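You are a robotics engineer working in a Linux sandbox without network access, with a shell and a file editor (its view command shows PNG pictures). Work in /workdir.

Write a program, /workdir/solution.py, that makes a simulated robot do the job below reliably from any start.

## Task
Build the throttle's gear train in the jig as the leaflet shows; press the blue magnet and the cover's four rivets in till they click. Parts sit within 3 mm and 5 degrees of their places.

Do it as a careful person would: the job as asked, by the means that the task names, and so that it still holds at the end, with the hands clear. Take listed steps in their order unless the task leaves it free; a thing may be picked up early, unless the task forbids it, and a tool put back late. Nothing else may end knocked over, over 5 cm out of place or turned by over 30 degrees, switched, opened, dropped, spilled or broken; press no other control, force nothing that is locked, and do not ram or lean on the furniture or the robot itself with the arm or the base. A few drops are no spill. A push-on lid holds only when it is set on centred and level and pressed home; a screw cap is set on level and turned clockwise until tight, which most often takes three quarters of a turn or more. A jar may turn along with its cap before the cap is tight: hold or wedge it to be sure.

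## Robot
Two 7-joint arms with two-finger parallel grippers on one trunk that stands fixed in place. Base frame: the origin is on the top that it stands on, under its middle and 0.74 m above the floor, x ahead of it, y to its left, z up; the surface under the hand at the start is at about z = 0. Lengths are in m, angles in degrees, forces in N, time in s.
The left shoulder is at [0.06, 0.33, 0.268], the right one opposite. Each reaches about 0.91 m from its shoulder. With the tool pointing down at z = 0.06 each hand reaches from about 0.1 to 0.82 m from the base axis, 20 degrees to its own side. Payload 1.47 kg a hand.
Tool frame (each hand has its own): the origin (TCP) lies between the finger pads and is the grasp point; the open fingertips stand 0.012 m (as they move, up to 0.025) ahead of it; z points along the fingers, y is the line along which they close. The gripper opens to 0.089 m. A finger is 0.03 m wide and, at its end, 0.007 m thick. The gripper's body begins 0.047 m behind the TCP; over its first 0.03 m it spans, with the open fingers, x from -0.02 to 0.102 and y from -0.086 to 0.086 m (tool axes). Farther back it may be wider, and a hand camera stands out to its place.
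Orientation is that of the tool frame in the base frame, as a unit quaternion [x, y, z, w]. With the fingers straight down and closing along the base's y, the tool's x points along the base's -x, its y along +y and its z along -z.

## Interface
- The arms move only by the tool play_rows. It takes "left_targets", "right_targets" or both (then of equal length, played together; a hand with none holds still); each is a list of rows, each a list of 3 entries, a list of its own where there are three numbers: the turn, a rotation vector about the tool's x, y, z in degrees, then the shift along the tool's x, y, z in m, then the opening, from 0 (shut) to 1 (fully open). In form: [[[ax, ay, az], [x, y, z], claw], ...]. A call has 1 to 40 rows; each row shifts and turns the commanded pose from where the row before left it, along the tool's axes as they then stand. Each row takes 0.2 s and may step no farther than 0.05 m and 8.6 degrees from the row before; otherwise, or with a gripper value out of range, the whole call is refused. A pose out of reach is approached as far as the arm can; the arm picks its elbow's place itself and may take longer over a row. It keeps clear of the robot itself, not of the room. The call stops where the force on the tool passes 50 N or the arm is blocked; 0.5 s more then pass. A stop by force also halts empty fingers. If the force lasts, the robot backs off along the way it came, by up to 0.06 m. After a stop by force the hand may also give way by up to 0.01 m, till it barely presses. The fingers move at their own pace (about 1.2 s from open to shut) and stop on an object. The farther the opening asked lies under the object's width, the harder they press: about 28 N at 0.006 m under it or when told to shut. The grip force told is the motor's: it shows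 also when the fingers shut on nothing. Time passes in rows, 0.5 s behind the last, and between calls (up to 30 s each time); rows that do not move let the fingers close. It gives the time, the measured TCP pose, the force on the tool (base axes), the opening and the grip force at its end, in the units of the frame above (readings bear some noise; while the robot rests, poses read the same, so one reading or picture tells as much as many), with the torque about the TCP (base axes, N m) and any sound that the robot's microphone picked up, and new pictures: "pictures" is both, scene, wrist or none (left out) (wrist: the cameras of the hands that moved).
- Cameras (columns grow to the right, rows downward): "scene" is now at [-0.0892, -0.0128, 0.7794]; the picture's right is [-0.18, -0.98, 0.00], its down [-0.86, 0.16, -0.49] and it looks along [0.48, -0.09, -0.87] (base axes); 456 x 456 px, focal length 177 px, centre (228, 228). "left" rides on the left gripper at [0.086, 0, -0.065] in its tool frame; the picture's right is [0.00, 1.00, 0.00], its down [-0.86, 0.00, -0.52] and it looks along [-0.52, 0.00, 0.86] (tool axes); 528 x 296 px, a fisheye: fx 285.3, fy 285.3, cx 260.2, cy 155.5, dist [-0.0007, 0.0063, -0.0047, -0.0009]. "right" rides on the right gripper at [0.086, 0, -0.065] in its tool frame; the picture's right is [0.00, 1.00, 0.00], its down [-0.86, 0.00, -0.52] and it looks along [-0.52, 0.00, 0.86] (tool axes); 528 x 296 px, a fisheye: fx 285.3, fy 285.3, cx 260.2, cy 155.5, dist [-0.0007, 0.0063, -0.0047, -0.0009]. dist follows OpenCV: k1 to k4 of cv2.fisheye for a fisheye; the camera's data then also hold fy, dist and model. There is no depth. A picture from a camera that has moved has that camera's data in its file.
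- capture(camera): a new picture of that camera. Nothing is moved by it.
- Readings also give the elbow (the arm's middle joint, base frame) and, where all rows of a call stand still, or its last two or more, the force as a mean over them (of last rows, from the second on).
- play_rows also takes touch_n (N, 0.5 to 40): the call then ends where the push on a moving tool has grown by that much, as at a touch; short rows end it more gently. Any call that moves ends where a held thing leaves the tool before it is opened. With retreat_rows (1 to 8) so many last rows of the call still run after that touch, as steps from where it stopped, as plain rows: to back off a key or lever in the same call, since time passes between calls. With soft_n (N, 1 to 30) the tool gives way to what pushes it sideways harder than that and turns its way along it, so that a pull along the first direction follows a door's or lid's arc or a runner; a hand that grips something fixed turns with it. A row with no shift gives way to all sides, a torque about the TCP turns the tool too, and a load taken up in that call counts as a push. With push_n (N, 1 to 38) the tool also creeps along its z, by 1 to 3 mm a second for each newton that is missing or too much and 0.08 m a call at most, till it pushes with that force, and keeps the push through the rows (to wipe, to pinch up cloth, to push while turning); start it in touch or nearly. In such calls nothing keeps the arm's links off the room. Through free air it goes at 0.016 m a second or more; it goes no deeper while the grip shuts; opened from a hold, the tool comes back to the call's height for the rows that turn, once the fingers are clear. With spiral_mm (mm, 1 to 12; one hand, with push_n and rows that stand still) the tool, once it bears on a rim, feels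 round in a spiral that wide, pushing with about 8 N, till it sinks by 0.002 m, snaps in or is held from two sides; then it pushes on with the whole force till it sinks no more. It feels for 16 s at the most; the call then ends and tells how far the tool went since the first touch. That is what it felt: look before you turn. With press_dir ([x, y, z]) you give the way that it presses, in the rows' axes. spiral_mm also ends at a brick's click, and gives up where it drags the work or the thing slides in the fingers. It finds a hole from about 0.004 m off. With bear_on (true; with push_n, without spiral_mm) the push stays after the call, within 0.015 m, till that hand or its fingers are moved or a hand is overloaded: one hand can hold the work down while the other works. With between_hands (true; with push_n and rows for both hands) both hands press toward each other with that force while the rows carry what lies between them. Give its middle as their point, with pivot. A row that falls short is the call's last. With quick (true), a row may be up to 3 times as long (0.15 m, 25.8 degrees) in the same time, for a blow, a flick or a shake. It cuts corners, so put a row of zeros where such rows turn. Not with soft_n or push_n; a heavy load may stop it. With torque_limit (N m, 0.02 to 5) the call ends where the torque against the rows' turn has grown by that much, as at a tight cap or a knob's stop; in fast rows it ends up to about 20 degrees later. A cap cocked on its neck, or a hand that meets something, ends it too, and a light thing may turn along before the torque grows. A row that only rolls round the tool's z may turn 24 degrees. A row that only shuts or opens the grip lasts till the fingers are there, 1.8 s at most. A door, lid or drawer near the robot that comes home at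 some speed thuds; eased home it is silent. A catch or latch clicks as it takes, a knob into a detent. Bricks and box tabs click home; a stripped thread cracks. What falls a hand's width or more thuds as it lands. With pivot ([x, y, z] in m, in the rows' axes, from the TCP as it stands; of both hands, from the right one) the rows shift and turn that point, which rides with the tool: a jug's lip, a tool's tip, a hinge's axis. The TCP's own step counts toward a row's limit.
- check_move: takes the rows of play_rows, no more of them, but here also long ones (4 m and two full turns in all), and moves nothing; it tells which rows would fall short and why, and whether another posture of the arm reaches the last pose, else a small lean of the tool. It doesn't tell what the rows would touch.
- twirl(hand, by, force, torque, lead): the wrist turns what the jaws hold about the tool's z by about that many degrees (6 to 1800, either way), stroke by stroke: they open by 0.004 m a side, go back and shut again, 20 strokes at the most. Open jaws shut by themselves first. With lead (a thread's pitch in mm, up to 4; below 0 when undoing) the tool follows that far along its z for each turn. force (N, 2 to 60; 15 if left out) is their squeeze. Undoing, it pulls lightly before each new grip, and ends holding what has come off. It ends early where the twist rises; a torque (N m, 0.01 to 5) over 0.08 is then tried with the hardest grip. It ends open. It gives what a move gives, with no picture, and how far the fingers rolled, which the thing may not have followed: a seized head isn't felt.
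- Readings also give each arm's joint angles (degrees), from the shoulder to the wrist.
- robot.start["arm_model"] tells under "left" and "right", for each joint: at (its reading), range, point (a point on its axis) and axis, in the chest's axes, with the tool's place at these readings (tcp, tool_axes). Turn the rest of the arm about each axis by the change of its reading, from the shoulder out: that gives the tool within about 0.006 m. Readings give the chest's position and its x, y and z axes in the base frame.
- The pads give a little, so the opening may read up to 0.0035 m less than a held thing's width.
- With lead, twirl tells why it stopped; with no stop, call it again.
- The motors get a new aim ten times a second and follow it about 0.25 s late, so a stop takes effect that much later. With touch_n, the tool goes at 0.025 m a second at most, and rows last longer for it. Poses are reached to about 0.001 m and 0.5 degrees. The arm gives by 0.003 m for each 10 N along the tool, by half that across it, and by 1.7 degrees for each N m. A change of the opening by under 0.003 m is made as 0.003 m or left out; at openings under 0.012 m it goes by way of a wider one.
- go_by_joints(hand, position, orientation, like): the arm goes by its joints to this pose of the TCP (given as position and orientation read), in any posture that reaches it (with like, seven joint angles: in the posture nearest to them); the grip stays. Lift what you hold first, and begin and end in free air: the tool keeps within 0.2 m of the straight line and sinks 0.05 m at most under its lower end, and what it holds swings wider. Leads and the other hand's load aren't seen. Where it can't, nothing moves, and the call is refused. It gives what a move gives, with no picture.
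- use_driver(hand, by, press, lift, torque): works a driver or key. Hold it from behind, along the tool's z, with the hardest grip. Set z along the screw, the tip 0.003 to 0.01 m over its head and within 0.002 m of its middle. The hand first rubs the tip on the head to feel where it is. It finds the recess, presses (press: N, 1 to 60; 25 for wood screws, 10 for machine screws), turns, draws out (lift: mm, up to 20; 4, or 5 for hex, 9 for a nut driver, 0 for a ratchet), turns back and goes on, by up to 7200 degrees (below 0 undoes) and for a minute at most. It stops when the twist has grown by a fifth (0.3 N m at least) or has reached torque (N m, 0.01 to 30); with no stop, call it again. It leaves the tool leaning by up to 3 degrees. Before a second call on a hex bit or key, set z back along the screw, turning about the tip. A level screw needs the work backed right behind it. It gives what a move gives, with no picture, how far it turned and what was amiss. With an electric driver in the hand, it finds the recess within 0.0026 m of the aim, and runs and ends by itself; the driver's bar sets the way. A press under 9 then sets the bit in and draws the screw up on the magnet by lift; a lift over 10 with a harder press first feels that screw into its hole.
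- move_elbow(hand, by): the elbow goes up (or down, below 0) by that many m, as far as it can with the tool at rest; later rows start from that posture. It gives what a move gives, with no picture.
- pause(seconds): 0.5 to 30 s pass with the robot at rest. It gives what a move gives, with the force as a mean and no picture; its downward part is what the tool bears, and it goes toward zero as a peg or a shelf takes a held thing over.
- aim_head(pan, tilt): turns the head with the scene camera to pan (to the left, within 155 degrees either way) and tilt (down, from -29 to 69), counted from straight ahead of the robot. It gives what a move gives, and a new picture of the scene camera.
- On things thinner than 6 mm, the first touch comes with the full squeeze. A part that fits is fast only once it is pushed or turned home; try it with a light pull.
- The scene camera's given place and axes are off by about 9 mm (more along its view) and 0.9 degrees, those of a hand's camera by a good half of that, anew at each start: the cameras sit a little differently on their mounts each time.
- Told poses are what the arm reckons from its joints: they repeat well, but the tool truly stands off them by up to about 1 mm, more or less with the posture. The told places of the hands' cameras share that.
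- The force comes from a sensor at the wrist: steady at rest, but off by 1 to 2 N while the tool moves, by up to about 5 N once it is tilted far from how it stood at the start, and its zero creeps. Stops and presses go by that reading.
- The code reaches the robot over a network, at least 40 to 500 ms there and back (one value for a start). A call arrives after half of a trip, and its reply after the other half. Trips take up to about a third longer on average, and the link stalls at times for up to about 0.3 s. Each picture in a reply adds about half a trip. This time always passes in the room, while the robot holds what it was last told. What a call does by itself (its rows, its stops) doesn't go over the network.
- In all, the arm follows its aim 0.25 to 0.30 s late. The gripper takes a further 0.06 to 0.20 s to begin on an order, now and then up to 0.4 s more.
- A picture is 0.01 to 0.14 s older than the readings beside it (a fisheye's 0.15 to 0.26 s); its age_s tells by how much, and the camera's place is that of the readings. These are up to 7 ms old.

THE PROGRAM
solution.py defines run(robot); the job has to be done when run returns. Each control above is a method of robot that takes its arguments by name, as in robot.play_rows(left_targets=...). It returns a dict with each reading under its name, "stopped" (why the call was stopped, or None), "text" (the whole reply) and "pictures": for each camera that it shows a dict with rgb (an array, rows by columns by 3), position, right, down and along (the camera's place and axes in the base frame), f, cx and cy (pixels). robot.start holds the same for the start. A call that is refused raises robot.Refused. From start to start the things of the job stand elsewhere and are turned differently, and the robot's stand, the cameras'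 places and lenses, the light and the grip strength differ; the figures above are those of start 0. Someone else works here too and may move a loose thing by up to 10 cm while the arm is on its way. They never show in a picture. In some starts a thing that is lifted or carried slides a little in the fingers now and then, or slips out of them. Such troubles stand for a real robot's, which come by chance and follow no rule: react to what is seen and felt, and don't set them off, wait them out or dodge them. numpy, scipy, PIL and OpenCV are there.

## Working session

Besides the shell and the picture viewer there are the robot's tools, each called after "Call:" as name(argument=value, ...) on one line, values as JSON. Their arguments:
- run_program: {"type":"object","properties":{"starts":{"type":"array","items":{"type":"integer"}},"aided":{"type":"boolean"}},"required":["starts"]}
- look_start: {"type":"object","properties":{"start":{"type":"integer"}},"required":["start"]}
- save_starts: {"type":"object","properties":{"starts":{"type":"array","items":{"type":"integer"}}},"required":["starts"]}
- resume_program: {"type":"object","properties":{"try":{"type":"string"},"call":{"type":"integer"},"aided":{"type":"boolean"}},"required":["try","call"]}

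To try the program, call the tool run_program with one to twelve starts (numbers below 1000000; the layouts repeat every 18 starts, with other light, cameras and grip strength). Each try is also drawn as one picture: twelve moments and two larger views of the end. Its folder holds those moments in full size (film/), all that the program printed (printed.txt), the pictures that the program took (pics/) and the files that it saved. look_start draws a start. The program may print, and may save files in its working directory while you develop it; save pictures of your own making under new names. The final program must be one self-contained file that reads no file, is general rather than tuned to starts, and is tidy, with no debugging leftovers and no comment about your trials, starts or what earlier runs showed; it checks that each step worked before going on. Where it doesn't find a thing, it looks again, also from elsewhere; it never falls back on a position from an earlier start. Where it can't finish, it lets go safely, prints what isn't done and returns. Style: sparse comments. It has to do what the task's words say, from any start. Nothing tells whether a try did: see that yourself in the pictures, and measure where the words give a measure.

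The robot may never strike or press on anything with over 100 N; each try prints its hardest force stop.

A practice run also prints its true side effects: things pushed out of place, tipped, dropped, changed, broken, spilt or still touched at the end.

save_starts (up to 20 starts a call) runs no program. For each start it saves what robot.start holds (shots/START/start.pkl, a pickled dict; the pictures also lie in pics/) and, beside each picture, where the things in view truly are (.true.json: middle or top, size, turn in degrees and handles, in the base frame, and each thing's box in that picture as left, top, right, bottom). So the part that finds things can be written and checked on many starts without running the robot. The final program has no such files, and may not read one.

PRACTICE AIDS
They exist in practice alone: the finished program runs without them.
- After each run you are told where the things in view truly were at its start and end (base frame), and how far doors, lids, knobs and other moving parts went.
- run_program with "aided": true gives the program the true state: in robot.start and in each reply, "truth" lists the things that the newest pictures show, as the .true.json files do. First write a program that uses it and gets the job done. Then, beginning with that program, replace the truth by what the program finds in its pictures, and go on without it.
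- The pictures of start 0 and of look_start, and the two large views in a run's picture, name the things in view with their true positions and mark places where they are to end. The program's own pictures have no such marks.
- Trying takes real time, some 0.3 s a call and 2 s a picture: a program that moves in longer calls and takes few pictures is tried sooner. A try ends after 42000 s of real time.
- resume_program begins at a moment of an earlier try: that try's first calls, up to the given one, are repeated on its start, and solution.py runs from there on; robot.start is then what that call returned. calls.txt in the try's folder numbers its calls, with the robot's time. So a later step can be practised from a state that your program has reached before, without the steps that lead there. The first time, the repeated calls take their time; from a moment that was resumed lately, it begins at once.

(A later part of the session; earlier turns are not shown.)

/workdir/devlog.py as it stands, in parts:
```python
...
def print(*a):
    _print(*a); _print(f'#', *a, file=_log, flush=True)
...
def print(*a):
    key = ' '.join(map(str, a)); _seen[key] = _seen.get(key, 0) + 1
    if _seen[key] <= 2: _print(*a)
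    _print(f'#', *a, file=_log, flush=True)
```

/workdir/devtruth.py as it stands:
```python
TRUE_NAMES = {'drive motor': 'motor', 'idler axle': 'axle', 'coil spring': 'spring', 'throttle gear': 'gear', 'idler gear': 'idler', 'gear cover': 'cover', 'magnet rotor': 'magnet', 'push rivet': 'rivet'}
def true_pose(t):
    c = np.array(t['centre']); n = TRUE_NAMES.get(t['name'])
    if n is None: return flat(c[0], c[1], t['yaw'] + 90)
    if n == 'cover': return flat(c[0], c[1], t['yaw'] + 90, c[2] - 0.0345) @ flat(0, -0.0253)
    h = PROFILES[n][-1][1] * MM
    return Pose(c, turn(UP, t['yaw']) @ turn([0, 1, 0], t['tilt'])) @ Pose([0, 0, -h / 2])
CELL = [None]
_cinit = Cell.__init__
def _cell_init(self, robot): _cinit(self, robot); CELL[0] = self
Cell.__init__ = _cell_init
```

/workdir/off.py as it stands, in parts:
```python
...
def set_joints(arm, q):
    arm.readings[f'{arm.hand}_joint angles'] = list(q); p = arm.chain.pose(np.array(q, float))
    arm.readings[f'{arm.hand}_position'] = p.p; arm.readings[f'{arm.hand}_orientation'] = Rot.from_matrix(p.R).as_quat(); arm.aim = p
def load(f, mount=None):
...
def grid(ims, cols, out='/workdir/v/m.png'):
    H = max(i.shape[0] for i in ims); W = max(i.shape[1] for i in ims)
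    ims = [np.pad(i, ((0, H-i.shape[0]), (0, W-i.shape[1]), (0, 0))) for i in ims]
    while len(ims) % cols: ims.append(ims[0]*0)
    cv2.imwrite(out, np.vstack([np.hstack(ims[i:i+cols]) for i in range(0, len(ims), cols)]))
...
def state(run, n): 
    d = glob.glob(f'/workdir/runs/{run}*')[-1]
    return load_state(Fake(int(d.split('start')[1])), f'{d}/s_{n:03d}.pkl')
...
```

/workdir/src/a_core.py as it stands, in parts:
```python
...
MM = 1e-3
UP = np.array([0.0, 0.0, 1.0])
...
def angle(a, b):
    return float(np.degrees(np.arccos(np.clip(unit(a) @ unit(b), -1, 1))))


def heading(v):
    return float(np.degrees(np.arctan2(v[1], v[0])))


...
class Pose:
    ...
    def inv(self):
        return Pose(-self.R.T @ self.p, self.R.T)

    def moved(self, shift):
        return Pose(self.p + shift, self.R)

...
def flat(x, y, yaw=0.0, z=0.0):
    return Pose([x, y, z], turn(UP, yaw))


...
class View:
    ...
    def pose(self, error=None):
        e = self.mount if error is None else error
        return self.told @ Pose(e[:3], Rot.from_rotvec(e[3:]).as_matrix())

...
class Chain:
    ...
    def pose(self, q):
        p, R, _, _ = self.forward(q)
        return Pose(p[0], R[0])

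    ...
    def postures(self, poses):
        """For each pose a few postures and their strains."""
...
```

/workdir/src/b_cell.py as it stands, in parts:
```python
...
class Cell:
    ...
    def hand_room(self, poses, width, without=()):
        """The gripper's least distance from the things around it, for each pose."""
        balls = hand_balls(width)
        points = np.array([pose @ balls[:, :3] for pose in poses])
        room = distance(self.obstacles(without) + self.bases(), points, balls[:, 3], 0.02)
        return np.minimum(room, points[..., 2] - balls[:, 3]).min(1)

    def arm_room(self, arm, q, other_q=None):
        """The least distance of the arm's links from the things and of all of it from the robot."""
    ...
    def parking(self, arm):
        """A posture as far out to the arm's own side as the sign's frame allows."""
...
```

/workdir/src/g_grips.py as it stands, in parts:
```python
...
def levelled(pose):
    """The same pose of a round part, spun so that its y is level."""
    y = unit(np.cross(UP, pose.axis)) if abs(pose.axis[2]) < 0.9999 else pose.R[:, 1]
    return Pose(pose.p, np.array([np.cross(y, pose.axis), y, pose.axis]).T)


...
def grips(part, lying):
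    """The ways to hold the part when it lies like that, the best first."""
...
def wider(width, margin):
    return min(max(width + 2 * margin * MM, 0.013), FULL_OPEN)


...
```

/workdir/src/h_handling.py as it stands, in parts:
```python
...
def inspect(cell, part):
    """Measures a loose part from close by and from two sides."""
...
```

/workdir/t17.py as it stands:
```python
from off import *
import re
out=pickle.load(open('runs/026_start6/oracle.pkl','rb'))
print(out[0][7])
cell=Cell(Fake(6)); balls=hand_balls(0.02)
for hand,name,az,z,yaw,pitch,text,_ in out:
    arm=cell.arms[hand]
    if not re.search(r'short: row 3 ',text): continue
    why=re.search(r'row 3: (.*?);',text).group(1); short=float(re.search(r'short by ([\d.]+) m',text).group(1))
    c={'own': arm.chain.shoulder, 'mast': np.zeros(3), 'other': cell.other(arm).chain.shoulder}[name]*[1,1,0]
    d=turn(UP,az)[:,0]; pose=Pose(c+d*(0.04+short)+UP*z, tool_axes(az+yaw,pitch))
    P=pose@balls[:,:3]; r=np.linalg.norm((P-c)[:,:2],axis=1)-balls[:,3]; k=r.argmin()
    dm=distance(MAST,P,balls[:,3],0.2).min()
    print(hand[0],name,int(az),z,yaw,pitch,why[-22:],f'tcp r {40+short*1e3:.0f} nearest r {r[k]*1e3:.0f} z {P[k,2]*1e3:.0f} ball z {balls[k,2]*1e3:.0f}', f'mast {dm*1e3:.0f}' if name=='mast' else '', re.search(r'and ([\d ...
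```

```bash
cd /workdir && sed -n '/^# STATE 11[0-9] gear/,$p' runs/024_start8/log.txt | cut -c1-250 | head -60; echo; sed -n '/^# STATE 1[0-9]* gear/,$p' runs/024_start11/log.txt | cut -c1-330 | head -90
```

```text
# STATE 118 gear
119 t196.7 c33 r209 l swing_to<follow<travel<look_at   p [260.0, 47.7, 174.8] F [0.5, 0.4, 0.1] w 35.1 g 0.1 J[ 53 -21   2 147   1  54 -36] 
120 t199.6 c33 r210 l swing_to<follow<travel<look_at   p [203.3, 293.5, 78.2] F [-0.2, 0.7, 0.2] w 35.1 g 0.1 J[  34  -34  -45  169   -8   65 -144] 
121 t199.6 c33 r211 l look<look<look_at<inspect   p [203.3, 293.5, 78.2] F [-0.2, 0.7, 0.2] w 35.1 g None  taken
122 t203.6 c34 r213 l swing_to<follow<travel<look_at   p [195.1, 258.0, 82.8] F [0.3, 0.8, 0.5] w 35.1 g 0.0 J[ 27 -33   2 171   0  63  -2] 
123 t203.6 c34 r214 l look<look<look_at<inspect   p [195.1, 258.0, 82.8] F [0.3, 0.8, 0.5] w 35.1 g None  taken
# inspect gear 0.96 err [-0.7  1.8 -0. ] tilt 0/0 yaw -4/138.0
# plan left (19, 2) 3.7 [-1.1  0.  37.8] 31
124 t206.3 c35 r217 l grip<take<fetch<fit_part 1  p [195.2, 258.0, 82.9] F [0.4, 0.7, 0.6] w 31.2 g 0.0  
125 t207.2 c35 r217 l swing_to<follow<travel<take   p [169.3, 273.4, 83.2] F [0.2, 0.7, 0.7] w 31.2 g 0.1 J[ 30 -30   0 170  -2  70  -3] 
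126 t207.2 c35 r218 l look<look<take<fetch   p [169.3, 273.4, 83.2] F [0.2, 0.7, 0.7] w 31.2 g None  taken
# hover gear 0.96 1.0 [-0.9   0.64  0.  ] err [-1.6  2.4 -0. ] tilt 0/0 yaw -4/138.0
127 t208.3 c35 r219 l line<settle<take<fetch 1  p [168.0, 273.7, 73.2] F [0.4, 0.4, 0.8] w 31.2 g 0.2  
128 t210.8 c35 r220 l line<take<fetch<fit_part 9 {'touch_n': 6} p [167.6, 274.3, 37.6] F [0.2, 0.7, 0.6] w 31.2 g 0.1  
129 t213.0 c35 r222 l grip<take<fetch<fit_part 1  p [167.8, 274.2, 37.6] F [0.2, 0.9, 0.5] w 19.6 g 21.5  
130 t213.0 c35 r222 l look<look<see_gripped<take   p [167.8, 274.2, 37.6] F [0.2, 0.9, 0.5] w 19.6 g None  taken
# gripped v_130_see_gripped gear 0.9 0.9 [-4.9 -0.   2.8] TRUE [ 2.5 -0.2 -1.5] tilt 0/0
131 t214.3 c35 r223 l grip<let_go<see_gripped<take 1  p [167.8, 274.2, 37.6] F [0.2, 0.7, 0.7] w 27.6 g 0.0  
132 t216.0 c35 r225 l line<let_go<see_gripped<take 5  p [167.6, 274.3, 82.9] F [0.5, 0.8, 1.1] w 27.6 g 0.1  
# gear: the gear was not gripped as meant
# STATE 132 gear
133 t219.8 c35 r227 l swing_to<follow<travel<look_at   p [197.4, 297.6, 78.0] F [0.0, 0.5, 0.6] w 27.6 g 0.1 J[  32  -36  -45  170  -10   66 -144] 
134 t219.8 c35 r228 l look<look<look_at<inspect   p [197.4, 297.6, 78.0] F [0.0, 0.5, 0.6] w 27.6 g None  taken
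135 t223.7 c35 r230 l swing_to<follow<travel<look_at   p [189.1, 262.8, 82.8] F [0.1, 0.4, 0.7] w 27.6 g 0.1 J[ 28 -36   1 172   0  64  -1] 
136 t223.7 c35 r231 l look<look<look_at<inspect   p [189.1, 262.8, 82.8] F [0.1, 0.4, 0.7] w 27.6 g None  taken
# inspect gear 0.96 err [-1.9  1.4 -0. ] tilt 0/0 yaw 0/138.0
# plan left (19, 3) 4.4 [-7.2  0.  37.2] 31
137 t226.6 c36 r234 l grip<take<fetch<fit_part 1  p [189.3, 262.7, 82.9] F [0.0, 0.5, 0.2] w 31.6 g 0.1  
138 t228.0 c36 r235 l swing_to<follow<travel<take   p [174.5, 270.4, 82.5] F [0.1, 0.4, 0.8] w 31.6 g 0.0 J[ 28  -8   1 158  -1  76  -1] 
139 t228.0 c36 r235 l look<look<take<fetch   p [174.5, 270.4, 82.5] F [0.1, 0.4, 0.8] w 31.6 g None  taken
# hover gear 0.93 1.0 [-1.98  0.64  0.  ] err [-3.8  2.  -0. ] tilt 0/0 yaw 0/138.0
140 t229.0 c36 r236 l line<settle<take<fetch 1  p [171.6, 271.5, 72.6] F [-0.2, 1.0, 0.6] w 31.6 g 0.1  
141 t231.4 c36 r237 l line<take<fetch<fit_part 9 {'touch_n': 6} p [172.8, 271.3, 38.2] F [-0.4, 0.6, 0.8] w 31.6 g 0.0  
142 t233.3 c36 r239 l grip<take<fetch<fit_part 1  p [172.8, 271.3, 38.2] F [-0.3, 0.8, 0.9] w 19.6 g 22.0  
143 t233.3 c36 r239 l look<look<see_gripped<take   p [172.8, 271.3, 38.2] F [-0.3, 0.8, 0.9] w 19.6 g None  taken
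# gripped v_143_see_gripped gear 0.73 0.96 [-18.1  -0.   18.2] TRUE [ 3.  -0.1 -3.1] tilt 0/0
144 t234.9 c36 r241 l grip<let_go<see_gripped<take 1  p [172.7, 271.3, 38.2] F [-0.3, 0.8, 0.8] w 27.6 g 0.1  
145 t236.5 c36 r242 l line<let_go<see_gripped<take 5  p [172.1, 271.6, 83.2] F [0.0, 1.0, 1.1] w 27.6 g 0.1  
# gear: the gear was not gripped as meant
# STATE 145 gear
# gear: no place to look from
# STATE 145 gear
# gear: no place to look from
# STATE 145 gear
# gear: no place to look from
# STATE 145 gear
# gear: no place to look from
# STATE 145 gear
# gear: no place to look from
# STATE 145 gear
# gear: no place to look from

# STATE 126 gear
127 t226.7 c29 r224 l swing_to<follow<travel<look_at   p [186.3, 283.6, 167.3] F [0.3, 0.2, 0.4] w 36.0 g 0.1 J[ -6 -55  43 162  13  90 132] 
128 t227.9 c29 r224 l swing_to<follow<travel<look_at   p [185.6, 283.9, 77.6] F [0.3, 0.1, 0.5] w 36.0 g 0.1 J[  0 -37  46 170  12  67 145] 
129 t227.9 c29 r225 l look<look<look_at<inspect   p [185.6, 283.9, 77.6] F [0.3, 0.1, 0.5] w 36.0 g None  taken
130 t231.9 c29 r227 l swing_to<follow<travel<look_at   p [196.5, 318.4, 82.7] F [0.1, 0.1, 0.5] w 36.0 g 0.1 J[  4 -38  -1 174   1  66   2] 
131 t231.9 c29 r228 l look<look<look_at<inspect   p [196.5, 318.4, 82.7] F [0.1, 0.1, 0.5] w 36.0 g None  taken
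# inspect gear 0.97 err [1.5 1.  0. ] tilt 0/0 yaw 5/-149.0
# plan left (19, 2) 4.2 [-1.1  0.  37.8] 31
132 t233.8 c30 r230 l grip<take<fetch<fit_part 1  p [196.4, 318.4, 82.6] F [0.2, 0.1, 0.6] w 30.9 g 0.0  
133 t234.8 c30 r230 l swing_to<follow<travel<take   p [168.2, 318.0, 82.5] F [0.3, 0.2, 0.4] w 30.9 g 0.1 J[  7 -34   1 172   0  71  -1] 
134 t234.8 c30 r231 l look<look<take<fetch   p [168.2, 318.0, 82.5] F [0.3, 0.2, 0.4] w 30.9 g None  taken
# hover gear 0.97 1.0 [-0.9  1.   0. ] err [0.6 2.1 0. ] tilt 0/0 yaw 5/-149.0
135 t235.8 c30 r232 l line<settle<take<fetch 1  p [168.0, 317.9, 77.8] F [0.0, -0.1, 0.5] w 30.9 g 0.1  left hand out of reach, approached as far as the arm can: row 1 (row 1: the arm would meet the robot's body; short by 0.005 m and 0.0 degrees)
136 t236.7 c30 r232 l line<settle<take<fetch 1  p [167.9, 317.9, 77.9] F [0.0, -0.1, 0.5] w 30.9 g 0.0  left hand out of reach, approached as far as the arm can: row 1 (row 1: the arm would meet the robot's body; short by 0.005 m and 0.0 degrees)
137 t237.5 c30 r233 l line<settle<take<fetch 1  p [167.7, 318.0, 76.8] F [0.1, 0.0, 0.6] w 30.9 g 0.1  left hand out of reach, approached as far as the arm can: row 1 (row 1: the arm would meet the robot's body; short by 0.005 m and 0.0 degrees)
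138 t238.3 c30 r233 l line<settle<take<fetch 1  p [167.8, 317.9, 76.9] F [0.0, 0.1, 0.5] w 30.9 g 0.1  left hand out of reach, approached as far as the arm can: row 1 (row 1: the arm would meet the robot's body; short by 0.004 m and 0.0 degrees)
# gear: a pose is out of reach
# STATE 138 gear
139 t242.2 c30 r235 l swing_to<follow<travel<look_at   p [186.8, 284.2, 77.5] F [0.0, 0.3, 0.5] w 30.9 g 0.0 J[ -1 -37  46 170  13  67 144] 
140 t242.2 c30 r236 l look<look<look_at<inspect   p [186.8, 284.2, 77.5] F [0.0, 0.3, 0.5] w 30.9 g None  taken
141 t246.1 c30 r238 l swing_to<follow<travel<look_at   p [197.5, 318.6, 82.8] F [0.2, -0.1, 0.1] w 30.9 g 0.1 J[  4 -38  -1 174   1  65   3] 
142 t246.1 c30 r239 l look<look<look_at<inspect   p [197.5, 318.6, 82.8] F [0.2, -0.1, 0.1] w 30.9 g None  taken
# inspect gear 0.97 err [1.4 0.9 0. ] tilt 0/0 yaw 1/-149.0
# plan left (19, 3) 4.4 [-7.2  0.  37.2] 31
143 t248.7 c32 r242 l swing_to<follow<travel<take   p [175.1, 316.7, 81.8] F [0.1, -0.1, 0.2] w 30.9 g 0.0 J[  8 -11   3 160  -2  76  -2] 
144 t248.7 c32 r243 l look<look<take<fetch   p [175.1, 316.7, 81.8] F [0.1, -0.1, 0.2] w 30.9 g None  taken
# hover gear 0.93 1.0 [-3.17  1.52  0.  ] err [-1.8  2.5  0. ] tilt 0/0 yaw 2/-149.0
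145 t249.7 c32 r243 l line<settle<take<fetch 1  p [172.9, 317.5, 75.9] F [0.1, -0.1, 0.3] w 30.9 g 0.1  left hand out of reach, approached as far as the arm can: row 1 (row 1: the arm would meet the robot's body; short by 0.004 m and 0.0 degrees)
146 t250.6 c32 r244 l line<settle<take<fetch 1  p [171.6, 317.4, 74.9] F [0.2, 0.0, 0.1] w 30.9 g 0.0  left hand out of reach, approached as far as the arm can: row 1 (row 1: the arm would meet the robot's body; short by 0.003 m and 0.0 degrees)
147 t251.4 c32 r244 l line<settle<take<fetch 1  p [171.8, 317.4, 75.0] F [0.3, -0.1, 0.2] w 30.9 g 0.1  
148 t252.3 c32 r245 l line<settle<take<fetch 1  p [171.7, 317.4, 75.0] F [0.2, 0.0, 0.2] w 30.9 g 0.1  
# gear: a pose is out of reach
# STATE 148 gear
149 t256.1 c32 r247 l swing_to<follow<travel<look_at   p [184.1, 285.0, 77.8] F [0.1, 0.0, 0.5] w 30.9 g 0.1 J[  0 -37  45 171  13  67 144] 
150 t256.1 c32 r248 l look<look<look_at<inspect   p [184.1, 285.0, 77.8] F [0.1, 0.0, 0.5] w 30.9 g None  taken
151 t260.0 c32 r250 l swing_to<follow<travel<look_at   p [194.8, 319.1, 82.3] F [0.2, -0.2, 0.3] w 30.9 g 0.0 J[  3 -39  -1 174   1  66   3] 
152 t260.0 c32 r251 l look<look<look_at<inspect   p [194.8, 319.1, 82.3] F [0.2, -0.2, 0.3] w 30.9 g None  taken
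# inspect gear 0.96 err [1.7 0.8 0. ] tilt 0/0 yaw 5/-149.0
# plan right (19, 3) 5.4 [-7.2  0.  37.2] 31
153 t263.8 c33 r254 r grip<take<fetch<fit_part 1  p [195.2, -563.9, 347.9] F [0.1, 0.0, 0.0] w 31.3 g 0.1  
154 t266.0 c33 r255 l swing_to<follow<park<travel   p [194.6, 564.4, 348.1] F [0.1, -0.1, 0.1] w 30.9 g 0.1 J[-58 -40  -1 132  -1  89   1] 
155 t268.0 c34 r257 r swing_to<follow<travel<take   p [419.0, -348.4, 290.4] F [0.0, -0.1, 0.2] w 31.3 g 0.0 J[-22 -24  19 129   2  75  11] 
156 t270.3 c34 r258 r swing_to<follow<travel<take   p [318.2, 18.0, 214.8] F [0.2, 0.2, 0.2] w 31.3 g 0.1 J[ 11  -8  40 126   6  60  20] 
157 t272.4 c34 r259 r swing_to<follow<travel<take   p [174.1, 314.1, 82.0] F [0.0, 0.4, 1.8] w 31.3 g 0.0 J[36 56 45 85 12 49 82] 
158 t272.4 c34 r260 r look<look<take<fetch   p [174.1, 314.1, 82.0] F [0.0, 0.4, 1.8] w 31.3 g None  taken
# hover gear 0.91 1.0 [-6.29  1.34  0.  ] err [-4.6  2.2  0. ] tilt 0/0 yaw 5/-149.0
159 t274.2 c34 r261 r line<settle<take<fetch 1  p [173.7, 315.0, 82.2] F [0.4, 0.3, 2.0] w 31.3 g 0.1  right hand out of reach, approached as far as the arm can: row 1 (row 1: the arm would meet the robot's body; short by 0.012 m and 0.0 degrees)
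160 t275.0 c34 r262 r line<settle<take<fetch 1  p [173.8, 314.9, 82.1] F [0.4, 0.0, 1.8] w 31.3 g 0.1  right hand out of reach, approached as far as the arm can: row 1 (row 1: the arm would meet the robot's body; short by 0.012 m and 0.0 degrees)
161 t275.9 c34 r262 r line<settle<take<fetch 1  p [173.9, 314.9, 82.1] F [0.4, 0.3, 1.8] w 31.3 g 0.0  right hand out of reach, approached as far as the arm can: row 1 (row 1: the arm would meet the robot's body; short by 0.012 m and 0.0 degrees)
162 t276.7 c34 r262 r line<settle<take<fetch 1  p [173.9, 314.9, 82.1] F [0.3, 0.3, 1.8] w 31.3 g 0.1  right hand out of reach, approached as far as the arm can: row 1 (row 1: the arm would meet the robot's body; short by 0.012 m and 0.0 degrees)
# gear: a pose is out of reach
163 t278.4 c34 r263 r line<recover<fit_part<run 5  p [174.5, 314.7, 128.2] F [0.8, 0.5, 2.1] w 31.3 g 0.1  
# STATE 163 gear
164 t281.2 c34 r265 r swing_to<follow<park<travel   p [317.2, 18.2, 215.0] F [-0.2, 0.3, 0.2] w 31.3 g 0.1 J[ 13  -8  39 126   6  61  20] 
165 t283.5 c34 r266 r swing_to<follow<park<travel   p [419.1, -349.6, 290.5] F [-0.1, 0.2, 0.1] w 31.3 g 0.1 J[-22 -24  19 128   2  75  11] 
166 t285.0 c34 r267 r swing_to<follow<park<travel   p [194.2, -562.1, 348.2] F [0.1, 0.2, 0.0] w 31.3 g 0.1 J[-58 -41  -1 132  -1  89   1] 
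167 t288.6 c34 r269 l swing_to<follow<travel<look_at   p [180.8, 284.8, 78.1] F [0.2, 0.3, 0.6] w 30.9 g 0.2 J[  1 -38  45 171  13  68 144] 
168 t288.6 c34 r270 l look<look<look_at<inspect   p [180.8, 284.8, 78.1] F [0.2, 0.3, 0.6] w 30.9 g None  taken
169 t292.6 c34 r272 l swing_to<follow<travel<look_at   p [192.0, 319.4, 82.3] F [0.0, -0.1, 0.5] w 30.9 g 0.1 J[  4 -40  -1 175   1  66   2] 
170 t292.6 c34 r273 l look<look<look_at<inspect   p [192.0, 319.4, 82.3] F [0.0, -0.1, 0.5] w 30.9 g None  taken
# inspect gear 0.97 err [1.6 1.  0. ] tilt 0/0 yaw -3/-149.0
# plan left (19, 2) 6.2 [-1.1  0.  37.8] 31
REFUSED go_by_joints it found no way there; nothing moved [4.465296159374333, -33.16125376276587, 0.018958663483374494, 172.12920210859363, 1.028228475726678, 71.0270629324054, 1.3393183462621607]
171 t295.1 c36 r276 l swing_to<swing_to<follow<travel   p [180.8, 317.9, 81.8] F [0.0, 0.1, 0.4] w 30.9 g 0.2 J[  4 -37   0 174   1  68   2] 
REFUSED go_by_joints it found no way there; nothing moved [4.465296159374333, -33.16125376276587, 0.018958663483374494, 172.12920210859363, 1.028228475726678, 71.0270629324054, 1.3393183462621607]
172 t296.0 c36 r276 l swing_to<swing_to<swing_to<follow   p [174.8, 317.6, 82.7] F [0.0, 0.2, 0.6] w 30.9 g 0.1 J[  4 -36   0 173   1  70   2] 
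REFUSED go_by_joints it found no way there; nothing moved [4.465296159374333, -33.16125376276587, 0.018958663483374494, 172.12920210859363, 1.028228475726678, 71.0270629324054, 1.3393183462621607]
# gear: a move was refused: it found no way there; nothing moved
# STATE 172 gear
173 t299.9 c36 r278 l swing_to<follow<travel<look_at   p [187.7, 283.3, 77.6] F [0.2, 0.3, 0.4] w 30.9 g 0.1 J[ -1 -37  46 170  12  67 144] 
174 t299.9 c36 r279 l look<look<look_at<inspect   p [187.7, 283.3, 77.6] F [0.2, 0.3, 0.4] w 30.9 g None  taken
175 t303.8 c36 r281 l swing_to<follow<travel<look_at   p [198.4, 318.1, 82.2] F [0.0, -0.1, 0.4] w 30.9 g 0.0 J[  4 -38  -1 174   1  65   3] 
176 t303.8 c36 r282 l look<look<look_at<inspect   p [198.4, 318.1, 82.2] F [0.0, -0.1, 0.4] w 30.9 g None  taken
# inspect gear 0.97 err [1.5 1.  0. ] tilt 0/0 yaw 9/-149.0
# plan left (19, 3) 6.4 [-7.2  0.  37.2] 31
177 t306.7 c37 r285 l swing_to<follow<travel<take   p [174.5, 317.0, 81.6] F [0.1, 0.0, 0.1] w 30.9 g 0.0 J[  6 -11   0 160   0  76   0] 
178 t306.7 c37 r286 l look<look<take<fetch   p [174.5, 317.0, 81.6] F [0.1, 0.0, 0.1] w 30.9 g None  taken
# hover gear 0.93 1.0 [-3.75  0.95  0.  ] err [-2.3  2.   0. ] tilt 0/0 yaw 8/-149.0
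179 t307.8 c37 r286 l line<settle<take<fetch 1  p [170.6, 317.8, 71.8] F [-0.1, 0.0, 0.3] w 30.9 g 0.0  
180 t310.2 c37 r288 l line<take<fetch<fit_part 9 {'touch_n': 6} p [171.3, 318.0, 37.7] F [0.0, 0.1, 0.4] w 30.9 g 0.0  
181 t311.6 c37 r289 l grip<take<fetch<fit_part 1  p [171.1, 318.0, 37.7] F [-0.2, 0.1, 0.4] w 19.0 g 20.8  
182 t311.6 c37 r290 l look<look<see_gripped<take   p [171.1, 318.0, 37.7] F [-0.2, 0.1, 0.4] w 19.0 g None  taken
# gripped v_182_see_gripped gear 0.85 0.99 [-13.9   0.   14. ] TRUE [ 1.7  0.5 -1.7] tilt 0/0
183 t313.4 c38 r291 l grip<let_go<see_gripped<take 1  p [171.1, 318.0, 37.6] F [0.0, 0.1, 0.4] w 27.2 g 0.0  
184 t315.6 c38 r292 l line<let_go<see_gripped<take 5  p [170.7, 318.0, 83.1] F [0.0, 0.1, 0.4] w 27.2 g 0.0  
# gear: the gear was not gripped as meant
# STATE 184 gear
# gear: no place to look from
# STATE 184 gear
# gear: no place to look from
```

```bash
cd /workdir && cat devone.py; python3 t17.py | grep own | head -70
```

```text
def run(robot):
    cell = Cell(robot); locate_station(cell)
    out = []
    def rows_to(arm, poses):
        cur, rows = arm.aim, []
        for g in poses:
            rows.append(arm.row(np.degrees(Rot.from_matrix(cur.R.T @ g.R).as_rotvec()), (g.p - cur.p) @ cur.R)); cur = g
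        return rows
    for hand in HANDS:
        arm = cell.arms[hand]; cell.park(cell.other(arm)); cell.follow(arm, cell.home(arm, np.zeros(7)))
        for width in (0.02,):
            arm.grip(width)
            targets = {'own': arm.chain.shoulder, 'mast': np.zeros(3), 'other': cell.other(arm).chain.shoulder}
            for name, c in targets.items():
                for az in ((0, -50) if name != 'mast' else (0, 50)):
                    az *= np.sign(arm.chain.shoulder[1]) * (-1 if name == 'other' else 1)
                    d = turn(UP, az)[:, 0]
                    for z in (0.03, 0.08, 0.14):
                        for yaw, pitch in ((0, 0), (0, 30), (0, 50), (90, 0), (180, -30)):
                            R = tool_axes(az + yaw, pitch)
                            far = Pose(c * [1, 1, 0] + d * 0.3 + UP * z, R); near = far.moved(-d * 0.26)
                            rep = robot.check_move(**{f'{hand}_targets': rows_to(arm, [far.moved(UP * 0.1), far, near])})
                            out.append((hand, name, az, z, yaw, pitch, rep['text'], {k: v for k, v in rep.items() if k not in ('text', 'truth', 'pictures')}))
    pickle.dump(out, open('oracle.pkl', 'wb'))
    _print(out[0][6][:600]); _print(out[7][6][:600])
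l own 0 0.03 0 0  meet the robot's body tcp r 196 nearest r 83 z 110 ball z -80  0.0
l own 0 0.03 0 30  meet the robot's body tcp r 243 nearest r 68 z 257 ball z -262  0.0
l own 0 0.03 90 0 (1 is at the shoulder) tcp r 179 nearest r 115 z 77 ball z -47  0.0
l own 0 0.03 180 -30  meet the robot's body tcp r 243 nearest r 68 z 257 ball z -262  0.0
l own 0 0.08 0 0  meet the robot's body tcp r 181 nearest r 68 z 160 ball z -80  0.0
l own 0 0.08 0 30  meet the robot's body tcp r 235 nearest r 60 z 307 ball z -262  0.0
l own 0 0.08 90 0 (1 is at the shoulder) tcp r 154 nearest r 90 z 127 ball z -47  0.0
l own 0 0.08 180 -30  meet the robot's body tcp r 235 nearest r 60 z 307 ball z -262  0.0
l own 0 0.14 0 0  meet the robot's body tcp r 169 nearest r 56 z 220 ball z -80  0.0
l own 0 0.14 0 30 (1 is at the shoulder) tcp r 277 nearest r 102 z 367 ball z -262  0.0
l own 0 0.14 90 0  meet the robot's body tcp r 131 nearest r 67 z 187 ball z -47  0.0
l own 0 0.14 180 -30 (1 is at the shoulder) tcp r 277 nearest r 102 z 367 ball z -262  0.0
l own -50 0.03 0 0  meet the robot's body tcp r 211 nearest r 98 z 110 ball z -80  0.0
l own -50 0.03 90 0 (1 is at the shoulder) tcp r 179 nearest r 115 z 77 ball z -47  0.0
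l own -50 0.03 180 -30  meet the robot's body tcp r 243 nearest r 68 z 257 ball z -262  0.0
l own -50 0.08 0 0  meet the robot's body tcp r 192 nearest r 79 z 160 ball z -80  0.0
l own -50 0.08 90 0 (1 is at the shoulder) tcp r 154 nearest r 90 z 245 ball z -165  0.0
l own -50 0.08 180 -30  meet the robot's body tcp r 235 nearest r 60 z 307 ball z -262  0.0
l own -50 0.14 0 0  meet the robot's body tcp r 170 nearest r 57 z 220 ball z -80  0.0
l own -50 0.14 90 0  meet the robot's body tcp r 131 nearest r 67 z 305 ball z -165  0.0
l own -50 0.14 180 -30 (1 is at the shoulder) tcp r 277 nearest r 102 z 367 ball z -262  0.0
r own 0 0.03 0 0  meet the robot's body tcp r 214 nearest r 101 z 110 ball z -80  0.0
r own 0 0.03 90 0 (1 is at the shoulder) tcp r 181 nearest r 117 z 77 ball z -47  0.0
r own 0 0.03 180 -30  meet the robot's body tcp r 243 nearest r 68 z 257 ball z -262  0.0
r own 0 0.08 0 0  meet the robot's body tcp r 192 nearest r 79 z 160 ball z -80  0.0
r own 0 0.08 90 0 (1 is at the shoulder) tcp r 154 nearest r 90 z 127 ball z -47  0.0
r own 0 0.08 180 -30  meet the robot's body tcp r 235 nearest r 60 z 307 ball z -262  0.0
r own 0 0.14 0 0  meet the robot's body tcp r 167 nearest r 54 z 220 ball z -80  0.0
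r own 0 0.14 90 0  meet the robot's body tcp r 131 nearest r 67 z 187 ball z -47  0.0
r own 0 0.14 180 -30 (1 is at the shoulder) tcp r 277 nearest r 102 z 367 ball z -262  0.0
r own 50 0.03 0 0  meet the robot's body tcp r 211 nearest r 98 z 110 ball z -80  0.0
r own 50 0.03 90 0 (1 is at the shoulder) tcp r 179 nearest r 115 z 77 ball z -47  0.0
r own 50 0.03 180 -30  meet the robot's body tcp r 243 nearest r 68 z 257 ball z -262  0.0
r own 50 0.08 0 0  meet the robot's body tcp r 192 nearest r 79 z 160 ball z -80  0.0
r own 50 0.08 90 0 (1 is at the shoulder) tcp r 154 nearest r 90 z 245 ball z -165  0.0
r own 50 0.08 180 -30  meet the robot's body tcp r 235 nearest r 60 z 307 ball z -262  0.0
r own 50 0.14 0 0  meet the robot's body tcp r 170 nearest r 57 z 220 ball z -80  0.0
r own 50 0.14 90 0  meet the robot's body tcp r 130 nearest r 66 z 187 ball z -47  0.0
r own 50 0.14 180 -30 (1 is at the shoulder) tcp r 277 nearest r 102 z 367 ball z -262  0.0
```

```bash
cd /workdir && grep "^# \(STATE\|relay\|plan\|inspect rivet\|seated rivet\)" runs/024_start7/log.txt | tail -32 | cut -c1-200; grep "^# \(STATE\|relay\|plan\|inspect rivet\|seated rivet\)" runs/024_start14/log.txt | tail -28 | cut -c1-200; cat t13.py
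```

```text
# STATE 322 rivet
# inspect rivet 0.97 err [-0.8  0.  -0. ] tilt 90/90 yaw -115/155.0
# inspect rivet 0.94 err [-1.  -0.4 -0. ] tilt 90/90 yaw -116/64.0
# relay rivet 90 left (14, 4) 5.7 (array([0.2 , 0.15, 0.01]), np.float64(6.4))
# STATE 358 rivet
# inspect rivet 0.96 err [-1.  -0.3 -0. ] tilt 90/90 yaw -114/155.0
# inspect rivet 0.96 err [-0.4 -0.6 -0. ] tilt 90/90 yaw 1/-89.0
# relay rivet 90 left (14, 4) 5.0 (array([0.2 , 0.15, 0.01]), np.float64(6.3))
# STATE 390 rivet
# inspect rivet 0.95 err [-1.  -0.1 -0. ] tilt 90/90 yaw -115/155.0
# inspect rivet 0.95 err [-0.2 -0.5 -0. ] tilt 90/90 yaw 0/-90.0
# relay rivet 90 left (14, 4) 5.0 (array([0.2 , 0.15, 0.01]), np.float64(6.3))
# STATE 422 rivet
# inspect rivet 0.97 err [-0.8 -0.2 -0. ] tilt 90/90 yaw -114/155.0
# inspect rivet 0.95 err [-0.2 -0.2 -0. ] tilt 90/90 yaw -0/-91.0
# relay rivet 90 left (14, 4) 5.0 (array([0.2 , 0.15, 0.01]), np.float64(6.3))
# STATE 453 rivet
# inspect rivet 0.95 err [-0.8 -0.4 -0. ] tilt 90/90 yaw -114/155.0
# inspect rivet 0.95 err [-0.3 -0.3 -0. ] tilt 90/90 yaw 0/-90.0
# relay rivet 90 left (14, 4) 5.0 (array([0.2 , 0.15, 0.01]), np.float64(6.3))
# STATE 486 rivet
# inspect rivet 0.96 err [-1.1 -0.1 -0. ] tilt 90/90 yaw -115/155.0
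# inspect rivet 0.95 err [-0.6 -0.1 -0. ] tilt 90/90 yaw 0/-90.0
# relay rivet 90 left (14, 4) 5.0 (array([0.2 , 0.15, 0.01]), np.float64(6.3))
# STATE 518 rivet
# inspect rivet 0.95 err [-0.9 -0.2 -0. ] tilt 90/90 yaw -114/155.0
# inspect rivet 0.95 err [-1.   0.4 -0. ] tilt 90/90 yaw 0/-90.0
# relay rivet 90 left (14, 4) 5.0 (array([0.2 , 0.15, 0.01]), np.float64(6.3))
# STATE 549 rivet
# inspect rivet 0.97 err [-0.8 -0.1 -0. ] tilt 90/90 yaw -114/155.0
# inspect rivet 0.95 err [-0.7  0.1 -0. ] tilt 90/90 yaw 1/-90.0
# relay rivet 90 left (14, 4) 5.0 (array([0.2 , 0.15, 0.01]), np.float64(6.3))
# STATE 245 rivet
# inspect rivet 0.95 err [-0.9  0.1 -0. ] tilt 90/90 yaw 107/-72.0
# inspect rivet 0.95 err [-0.7 -0.1 -0. ] tilt 90/90 yaw 70/-111.0
# relay rivet 90 left (14, 4) 5.3 (array([0.23, 0.12, 0.01]), np.float64(5.3))
# STATE 267 rivet
# inspect rivet 0.94 err [-1.   1.4 -0. ] tilt 90/90 yaw 109/-72.0
# inspect rivet 0.93 err [-1.5 -0.7 -0. ] tilt 90/90 yaw 69/159.0
# relay rivet 90 right (14, 8) 8.3 (array([0.23, 0.12, 0.01]), np.float64(5.0))
# STATE 296 rivet
# inspect rivet 0.94 err [-0.7  0.  -0. ] tilt 90/90 yaw 108/-72.0
# inspect rivet 0.95 err [-0.4  0.8  1. ] tilt 110/109 yaw -58/-18.0
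# relay rivet 90 right (14, 7) 7.3 (array([0.23, 0.03, 0.01]), np.float64(5.1))
# STATE 323 rivet
# inspect rivet 0.95 err [-0.7  0.3 -0. ] tilt 90/90 yaw 108/-72.0
# inspect rivet 0.97 err [-0.5 -0.5  0.1] tilt 76/76 yaw 1/134.0
# relay rivet 90 right (14, 2) 6.1 (array([0.23, 0.03, 0.01]), np.float64(5.0))
# STATE 347 rivet
# inspect rivet 0.95 err [-0.8 -0.4 -0. ] tilt 90/90 yaw 107/-72.0
# inspect rivet 0.96 err [-1.  0. -0.] tilt 90/90 yaw -0/90.0
# relay rivet 90 left (14, 4) 5.3 (array([0.23, 0.03, 0.01]), np.float64(5.0))
# STATE 375 rivet
# inspect rivet 0.92 err [-1.1  2.1 -0. ] tilt 90/90 yaw 108/-72.0
# inspect rivet 0.97 err [-0.1 -0.5 -0. ] tilt 90/90 yaw -0/90.0
# relay rivet 90 left (14, 4) 5.3 (array([0.23, 0.03, 0.01]), np.float64(5.0))
# STATE 407 rivet
# inspect rivet 0.94 err [-1.7  2.2 -0. ] tilt 90/90 yaw 108/-72.0
# inspect rivet 0.95 err [-1.5  0.1 -0. ] tilt 90/90 yaw -0/90.0
# relay rivet 90 left (14, 4) 5.3 (array([0.23, 0.03, 0.01]), np.float64(5.0))
from off import *
import time
cell=state('023_start16',213); part=cell.part('idler')
for arm in cell.arms.values(): set_joints(arm, cell.parking(arm))
print(part.pose and (cell.jig.inv()@part.pose.p/MM, angle(part.pose.axis,UP)), [(p.name,p.pose is None) for p in cell.parts])
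L=open('runs/023_start16/log.txt').read()
print(L[L.index('# STATE 213'):][:1500])
if part.pose is None:
    v=load(sorted(glob.glob('runs/023_start16/v_*.pkl'))[-1]); T=[t for t in v.truth if t['name']=='idler gear'][0]; print(T); part.pose=levelled(true_pose(T))
G=grips(part,part.pose)
print([(g.name,round(g.cost,1)) for g in G])
for tilt in (0,42,65,90):
    t0=time.time(); places=free_places(cell,part,tilt)
    plan=plan_move(cell,part,[(part.pose,0)],places,HOVER)
    print(tilt, plan and (plan.arm.hand,plan.grip.name,plan.cost), time.time()-t0)
```

```bash
cd /workdir && cat > t19.py <<'E'
from off import *
import time
ims=[]
for run,n in (('024_start7',358),('024_start14',245)):
    cell=state(run,n)
    for arm in cell.arms.values(): set_joints(arm, cell.parking(arm))
    print(run, cell.jig.p, heading(cell.jig.R[:,0]))
    for p in cell.parts:
        if p.name=='rivet': print(p.fitted, p.pose@p.middle/MM, cell.jig.inv()@(p.pose@p.middle)/MM, heading(p.pose.axis), angle(p.pose.axis,UP))
    fs=[f for f in sorted(glob.glob(f'runs/{run}/v_*inspect.pkl')) if int(f.split('v_')[1][:3])>n][:2]
    for f in fs: ims.append(cv2.resize(load(f).rgb[::-1,::-1,::-1],None,fx=1.4,fy=1.4))
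grid(ims,2)
E
python3 t19.py
```

```text
024_start7 [ 0.26 -0.05  0.  ] -0.1489846190996724
True [311.7  -53.36 102.  ] [ 52.15   0.   102.  ] 0.0 0.00011459347208369784
True [302.86   8.67 102.  ] [ 43.15  62.   102.  ] 0.0 0.00011459665254114654
False [186.23 -37.99   7.  ] [-73.36  15.04   7.  ] -114.66297054742458 89.99999999990999
False [209.53 149.79   6.71] [-50.54 202.88   6.71] 0.05950453011009829 89.90724450124945
024_start14 [ 0.36 -0.15  0.  ] -0.030775677150352548
False [ 245.18 -340.19    7.  ] [-113.95 -186.95    7.  ] 107.2278243282313 89.99999999990999
False [ 441.58 -290.58    7.  ] [  82.43 -137.23    7.  ] 69.67823174806527 89.99999999990999
False [ 436.17 -208.03   11.02] [ 76.97 -54.68  11.02] -60.53467371879217 109.99999999984827
False [510.06  59.9    6.79] [150.72 213.29   6.79] 60.00140593916797 90.05729825279795
```

View /workdir/v/m.png

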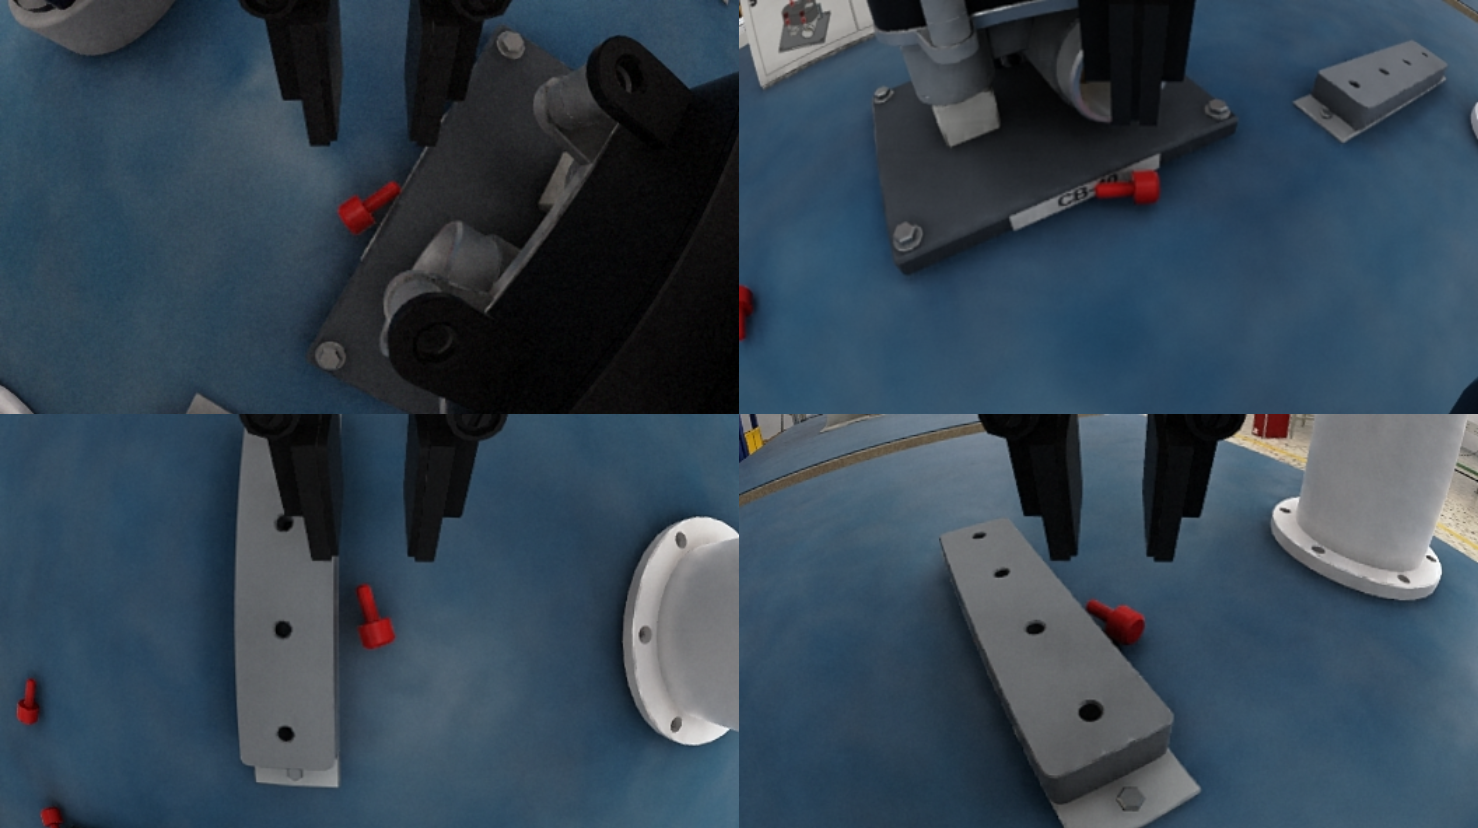

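```bash
cd /workdir && cat > t20.py <<'E'
from off import *
import time
for run,n,k in (('024_start7',358,2),('024_start14',245,0)):
    cell=state(run,n)
    for arm in cell.arms.values(): set_joints(arm, cell.parking(arm))
    part=[p for p in cell.parts if p.name=='rivet'][k]; part.pose=levelled(part.pose)
    print(run)
    for g in grips(part,part.pose):
        tools=[part.pose@flat(0,0,s)@g.tool for s in g.spins]
        rooms=np.array([cell.hand_room([t.moved(UP*r) for t in tools], wider(g.width,2.5),[part]) for r in (0,0.012,0.028,0.045)])*1e3
        j=rooms.min(0).argmax()
        out=[]
        if rooms.min(0)[j]>-1:
            for arm in cell.arms.values():
                q,c=arm.chain.postures([tools[j]]); ok=np.isfinite(c[0])
                out.append((arm.hand[0], np.round(c[0].min(),1), ok.any() and np.round(cell.arm_room(arm,q[0][ok]).max()*1e3)))
        print(' ',g.name, round(g.cost,1), g.spins[j], rooms[:,j], out)
E
python3 t20.py
```

```text
024_start7
  (14, 3) 2.8 200 [-3.97  7.01  6.1   1.19] []
  (14, 3) 2.8 20 [-3.14  7.01  6.1   1.19] []
  (14, 2) 3.0 135 [-28.23 -16.23  -7.99  -7.99] []
  (14, 2) 3.0 45 [-9.45  1.57 11.33  7.28] []
  (14, 4) 3.0 200 [-2.25  5.4   5.4   0.89] []
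  (14, 4) 3.0 20 [-2.25  5.4   5.4   0.89] []
  (14, 1) 3.5 250 [-43.54 -31.54 -15.54 -13.05] []
  (14, 1) 3.5 45 [-30.39 -30.39 -30.39 -30.39] []
  (14, 5) 3.5 200 [-4.35 -2.49 -2.06  0.17] []
  (14, 5) 3.5 20 [-4.35 -2.49 -2.06  0.17] []
  (14, 6) 4.4 200 [-6.2  -6.37 -1.1   0.9 ] []
  (14, 6) 4.4 20 [-6.2  -6.37 -1.1   0.9 ] []
  (14, 7) 4.5 200 [-11.26 -11.26  -9.15   0.55] []
  (14, 7) 4.5 20 [-11.26 -11.26  -9.15   0.55] []
  (14, 8) 4.8 225 [-6.85  2.05  6.88  6.31] []
  (14, 8) 4.8 45 [-6.85  5.15  6.88  6.31] []
  (14, 9) 5.3 225 [-7.28  0.1  -1.51  4.95] []
  (14, 9) 5.3 45 [-7.28 -1.07 -1.51  4.95] []
  (14, 10) 5.9 225 [ -9.45 -12.6  -12.6   -5.9 ] []
  (14, 10) 5.9 45 [-28.23 -16.23 -12.6   -5.9 ] []
  (14, 11) 6.7 225 [-22.21 -11.4  -13.24 -11.84] []
  (14, 11) 6.7 -70 [-43.54 -31.54 -25.33 -28.86] []
  (6, 3) 8.8 200 [-4.8   4.7   5.69  3.37] []
  (6, 3) 8.8 20 [-4.8   4.7   5.69  3.37] []
  (6, 4) 9.0 200 [-4.56 -2.71 -3.78  0.12] []
  (6, 4) 9.0 20 [-4.56 -2.71 -3.78  0.12] []
  (6, 1) 9.5 250 [-41.39 -29.39 -13.39  -1.27] []
  (6, 1) 9.5 45 [-22.26 -16.33 -16.33 -16.33] []
  (6, 5) 9.5 200 [-11.81  -9.01  -5.42   1.45] []
  (6, 5) 9.5 20 [-11.81  -9.01  -5.42   1.45] []
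  (6, 2) 10.3 135 [-28.95 -16.95 -14.41 -13.68] []
  (6, 2) 10.3 20 [-6.69  0.57  1.75  1.75] []
  (6, 6) 10.4 200 [-4.88 -3.41  0.84  0.84] []
  (6, 6) 10.4 20 [-4.88 -3.41  0.84  0.84] []
  (6, 9) 11.3 225 [-5.06 -2.6  -1.49  5.34] []
  (6, 9) 11.3 45 [-5.92 -2.6  -1.49  5.34] []
  (6, 10) 11.9 225 [-10.32 -10.32 -10.18  -5.7 ] []
  (6, 10) 11.9 45 [-28.26 -16.26 -10.18  -5.7 ] []
  (6, 7) 12.3 225 [-5.72 -1.54  3.43  3.43] []
  (6, 7) 12.3 45 [-5.72 -1.54  3.43  3.43] []
  (6, 11) 12.7 225 [-21.27  -9.27 -13.65  -9.32] []
  (6, 11) 12.7 -70 [-40.91 -28.91 -26.9  -25.91] []
  (26, 6) 14.0 0 [-30.05 -24.15 -14.15  -2.06] []
  (26, 6) 14.0 0 [-18.42  -7.15  -6.49  -2.06] []
  (26, 6) 15.1 0 [-30.85 -28.63 -14.15   2.85] []
  (26, 6) 15.1 0 [-21.25 -21.25  -9.79  -7.16] []
  (26, 6) 15.1 0 [-19.15 -10.87  -9.79  -7.16] []
  (26, 6) 15.1 0 [-7.86 -7.15 -2.15  5.76] []
024_start14
  (14, 3) 2.8 180 [-3.85 -0.29 10.22 20.  ] []
  (14, 3) 2.8 -20 [-2.82  0.86 14.83 15.21] []
  (14, 2) 3.0 135 [-28.23 -16.23  -0.23  10.61] []
  (14, 2) 3.0 -20 [-2.48  0.66 15.05 20.  ] []
  (14, 4) 3.0 160 [-2.63 -2.63 -2.63 -2.63] []
  (14, 4) 3.0 -20 [-2.63 -2.63 -2.63 -2.63] []
  (14, 1) 3.5 0 [-9.24 -2.06 10.76 20.  ] []
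  (14, 1) 3.5 250 [-43.54 -31.54 -15.54  -2.88] []
  (14, 5) 3.5 180 [-4.77 -1.51 11.01 20.  ] []
  (14, 5) 3.5 0 [-4.77 -1.51 11.01 20.  ] []
  (14, 6) 4.4 160 [-1.86  0.06  0.06  3.14] []
  (14, 6) 4.4 -20 [-1.86  0.06  0.06  3.14] []
  (14, 7) 4.5 160 [-2.39  0.42 15.03 20.  ] []
  (14, 7) 4.5 -20 [-2.39  0.42 15.03 20.  ] []
  (14, 8) 4.8 160 [-2.25  0.72 15.25 20.  ] []
  (14, 8) 4.8 -20 [-2.25  0.72 15.25 20.  ] []
  (14, 9) 5.3 160 [-3.83  0.88 14.84 20.  ] []
  (14, 9) 5.3 -20 [-6.73  0.88 12.2  20.  ] []
  (14, 10) 5.9 160 [-4.45  1.66 15.41 20.  ] []
  (14, 10) 5.9 -45 [-28.23 -16.23  -5.81  -1.28] []
  (14, 11) 6.7 -70 [-43.54 -31.54 -15.54   1.46] []
  (14, 11) 6.7 160 [-12.84 -10.3   -3.32  12.24] []
  (6, 3) 8.8 160 [-3.89 -0.35 11.12 11.12] []
  (6, 3) 8.8 -20 [-1.67 -0.35 11.12 11.12] []
  (6, 4) 9.0 180 [-5.67 -1.33 10.51 20.  ] []
  (6, 4) 9.0 0 [-5.67 -1.33 10.51 20.  ] []
  (6, 1) 9.5 250 [-41.39 -29.39 -15.76 -13.4 ] []
  (6, 1) 9.5 0 [-9.31 -3.63 10.56 20.  ] []
  (6, 5) 9.5 160 [-6.63 -6.63 -6.63 -4.02] []
  (6, 5) 9.5 -20 [-6.63 -6.63 -6.63 -4.02] []
  (6, 2) 10.3 135 [-28.95 -16.95  -0.95   0.51] []
  (6, 2) 10.3 -20 [-4.26 -2.5  12.33 20.  ] []
  (6, 6) 10.4 160 [-6.15 -0.11 15.89 15.94] []
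  (6, 6) 10.4 -20 [-6.15 -0.11 15.89 15.94] []
  (6, 9) 11.3 135 [-5.06  2.84 14.59 15.33] []
  (6, 9) 11.3 -20 [-5.12 -1.49 13.34 20.  ] []
  (6, 10) 11.9 160 [-6.65 -0.68 13.74 20.  ] []
  (6, 10) 11.9 -45 [-28.26 -16.26  -1.48  12.24] []
  (6, 7) 12.3 135 [-5.94  0.07  7.41  7.41] []
  (6, 7) 12.3 -45 [-5.94  0.07  9.24 19.68] []
  (6, 11) 12.7 -70 [-40.91 -28.91 -12.91   4.09] []
  (6, 11) 12.7 180 [-10.01  -1.14   9.62  20.  ] []
  (26, 6) 14.0 0 [-7.73 -5.73 10.27 18.4 ] []
  (26, 6) 14.0 0 [-7.73 -5.73 10.27 20.  ] []
  (26, 6) 15.1 0 [-10.73  -5.73  10.27  20.  ] []
  (26, 6) 15.1 0 [ 2.27  3.98 10.27 10.27] [('l', np.float64(0.0), np.float64(-38.0)), ('r', np.float64(inf), np.False_)]
  (26, 6) 15.1 0 [ 2.27  3.98 11.48 20.  ] [('l', np.float64(0.0), np.float64(-38.0)), ('r', np.float64(inf), np.False_)]
  (26, 6) 15.1 0 [-10.73  -5.73  10.27  20.  ] []
```

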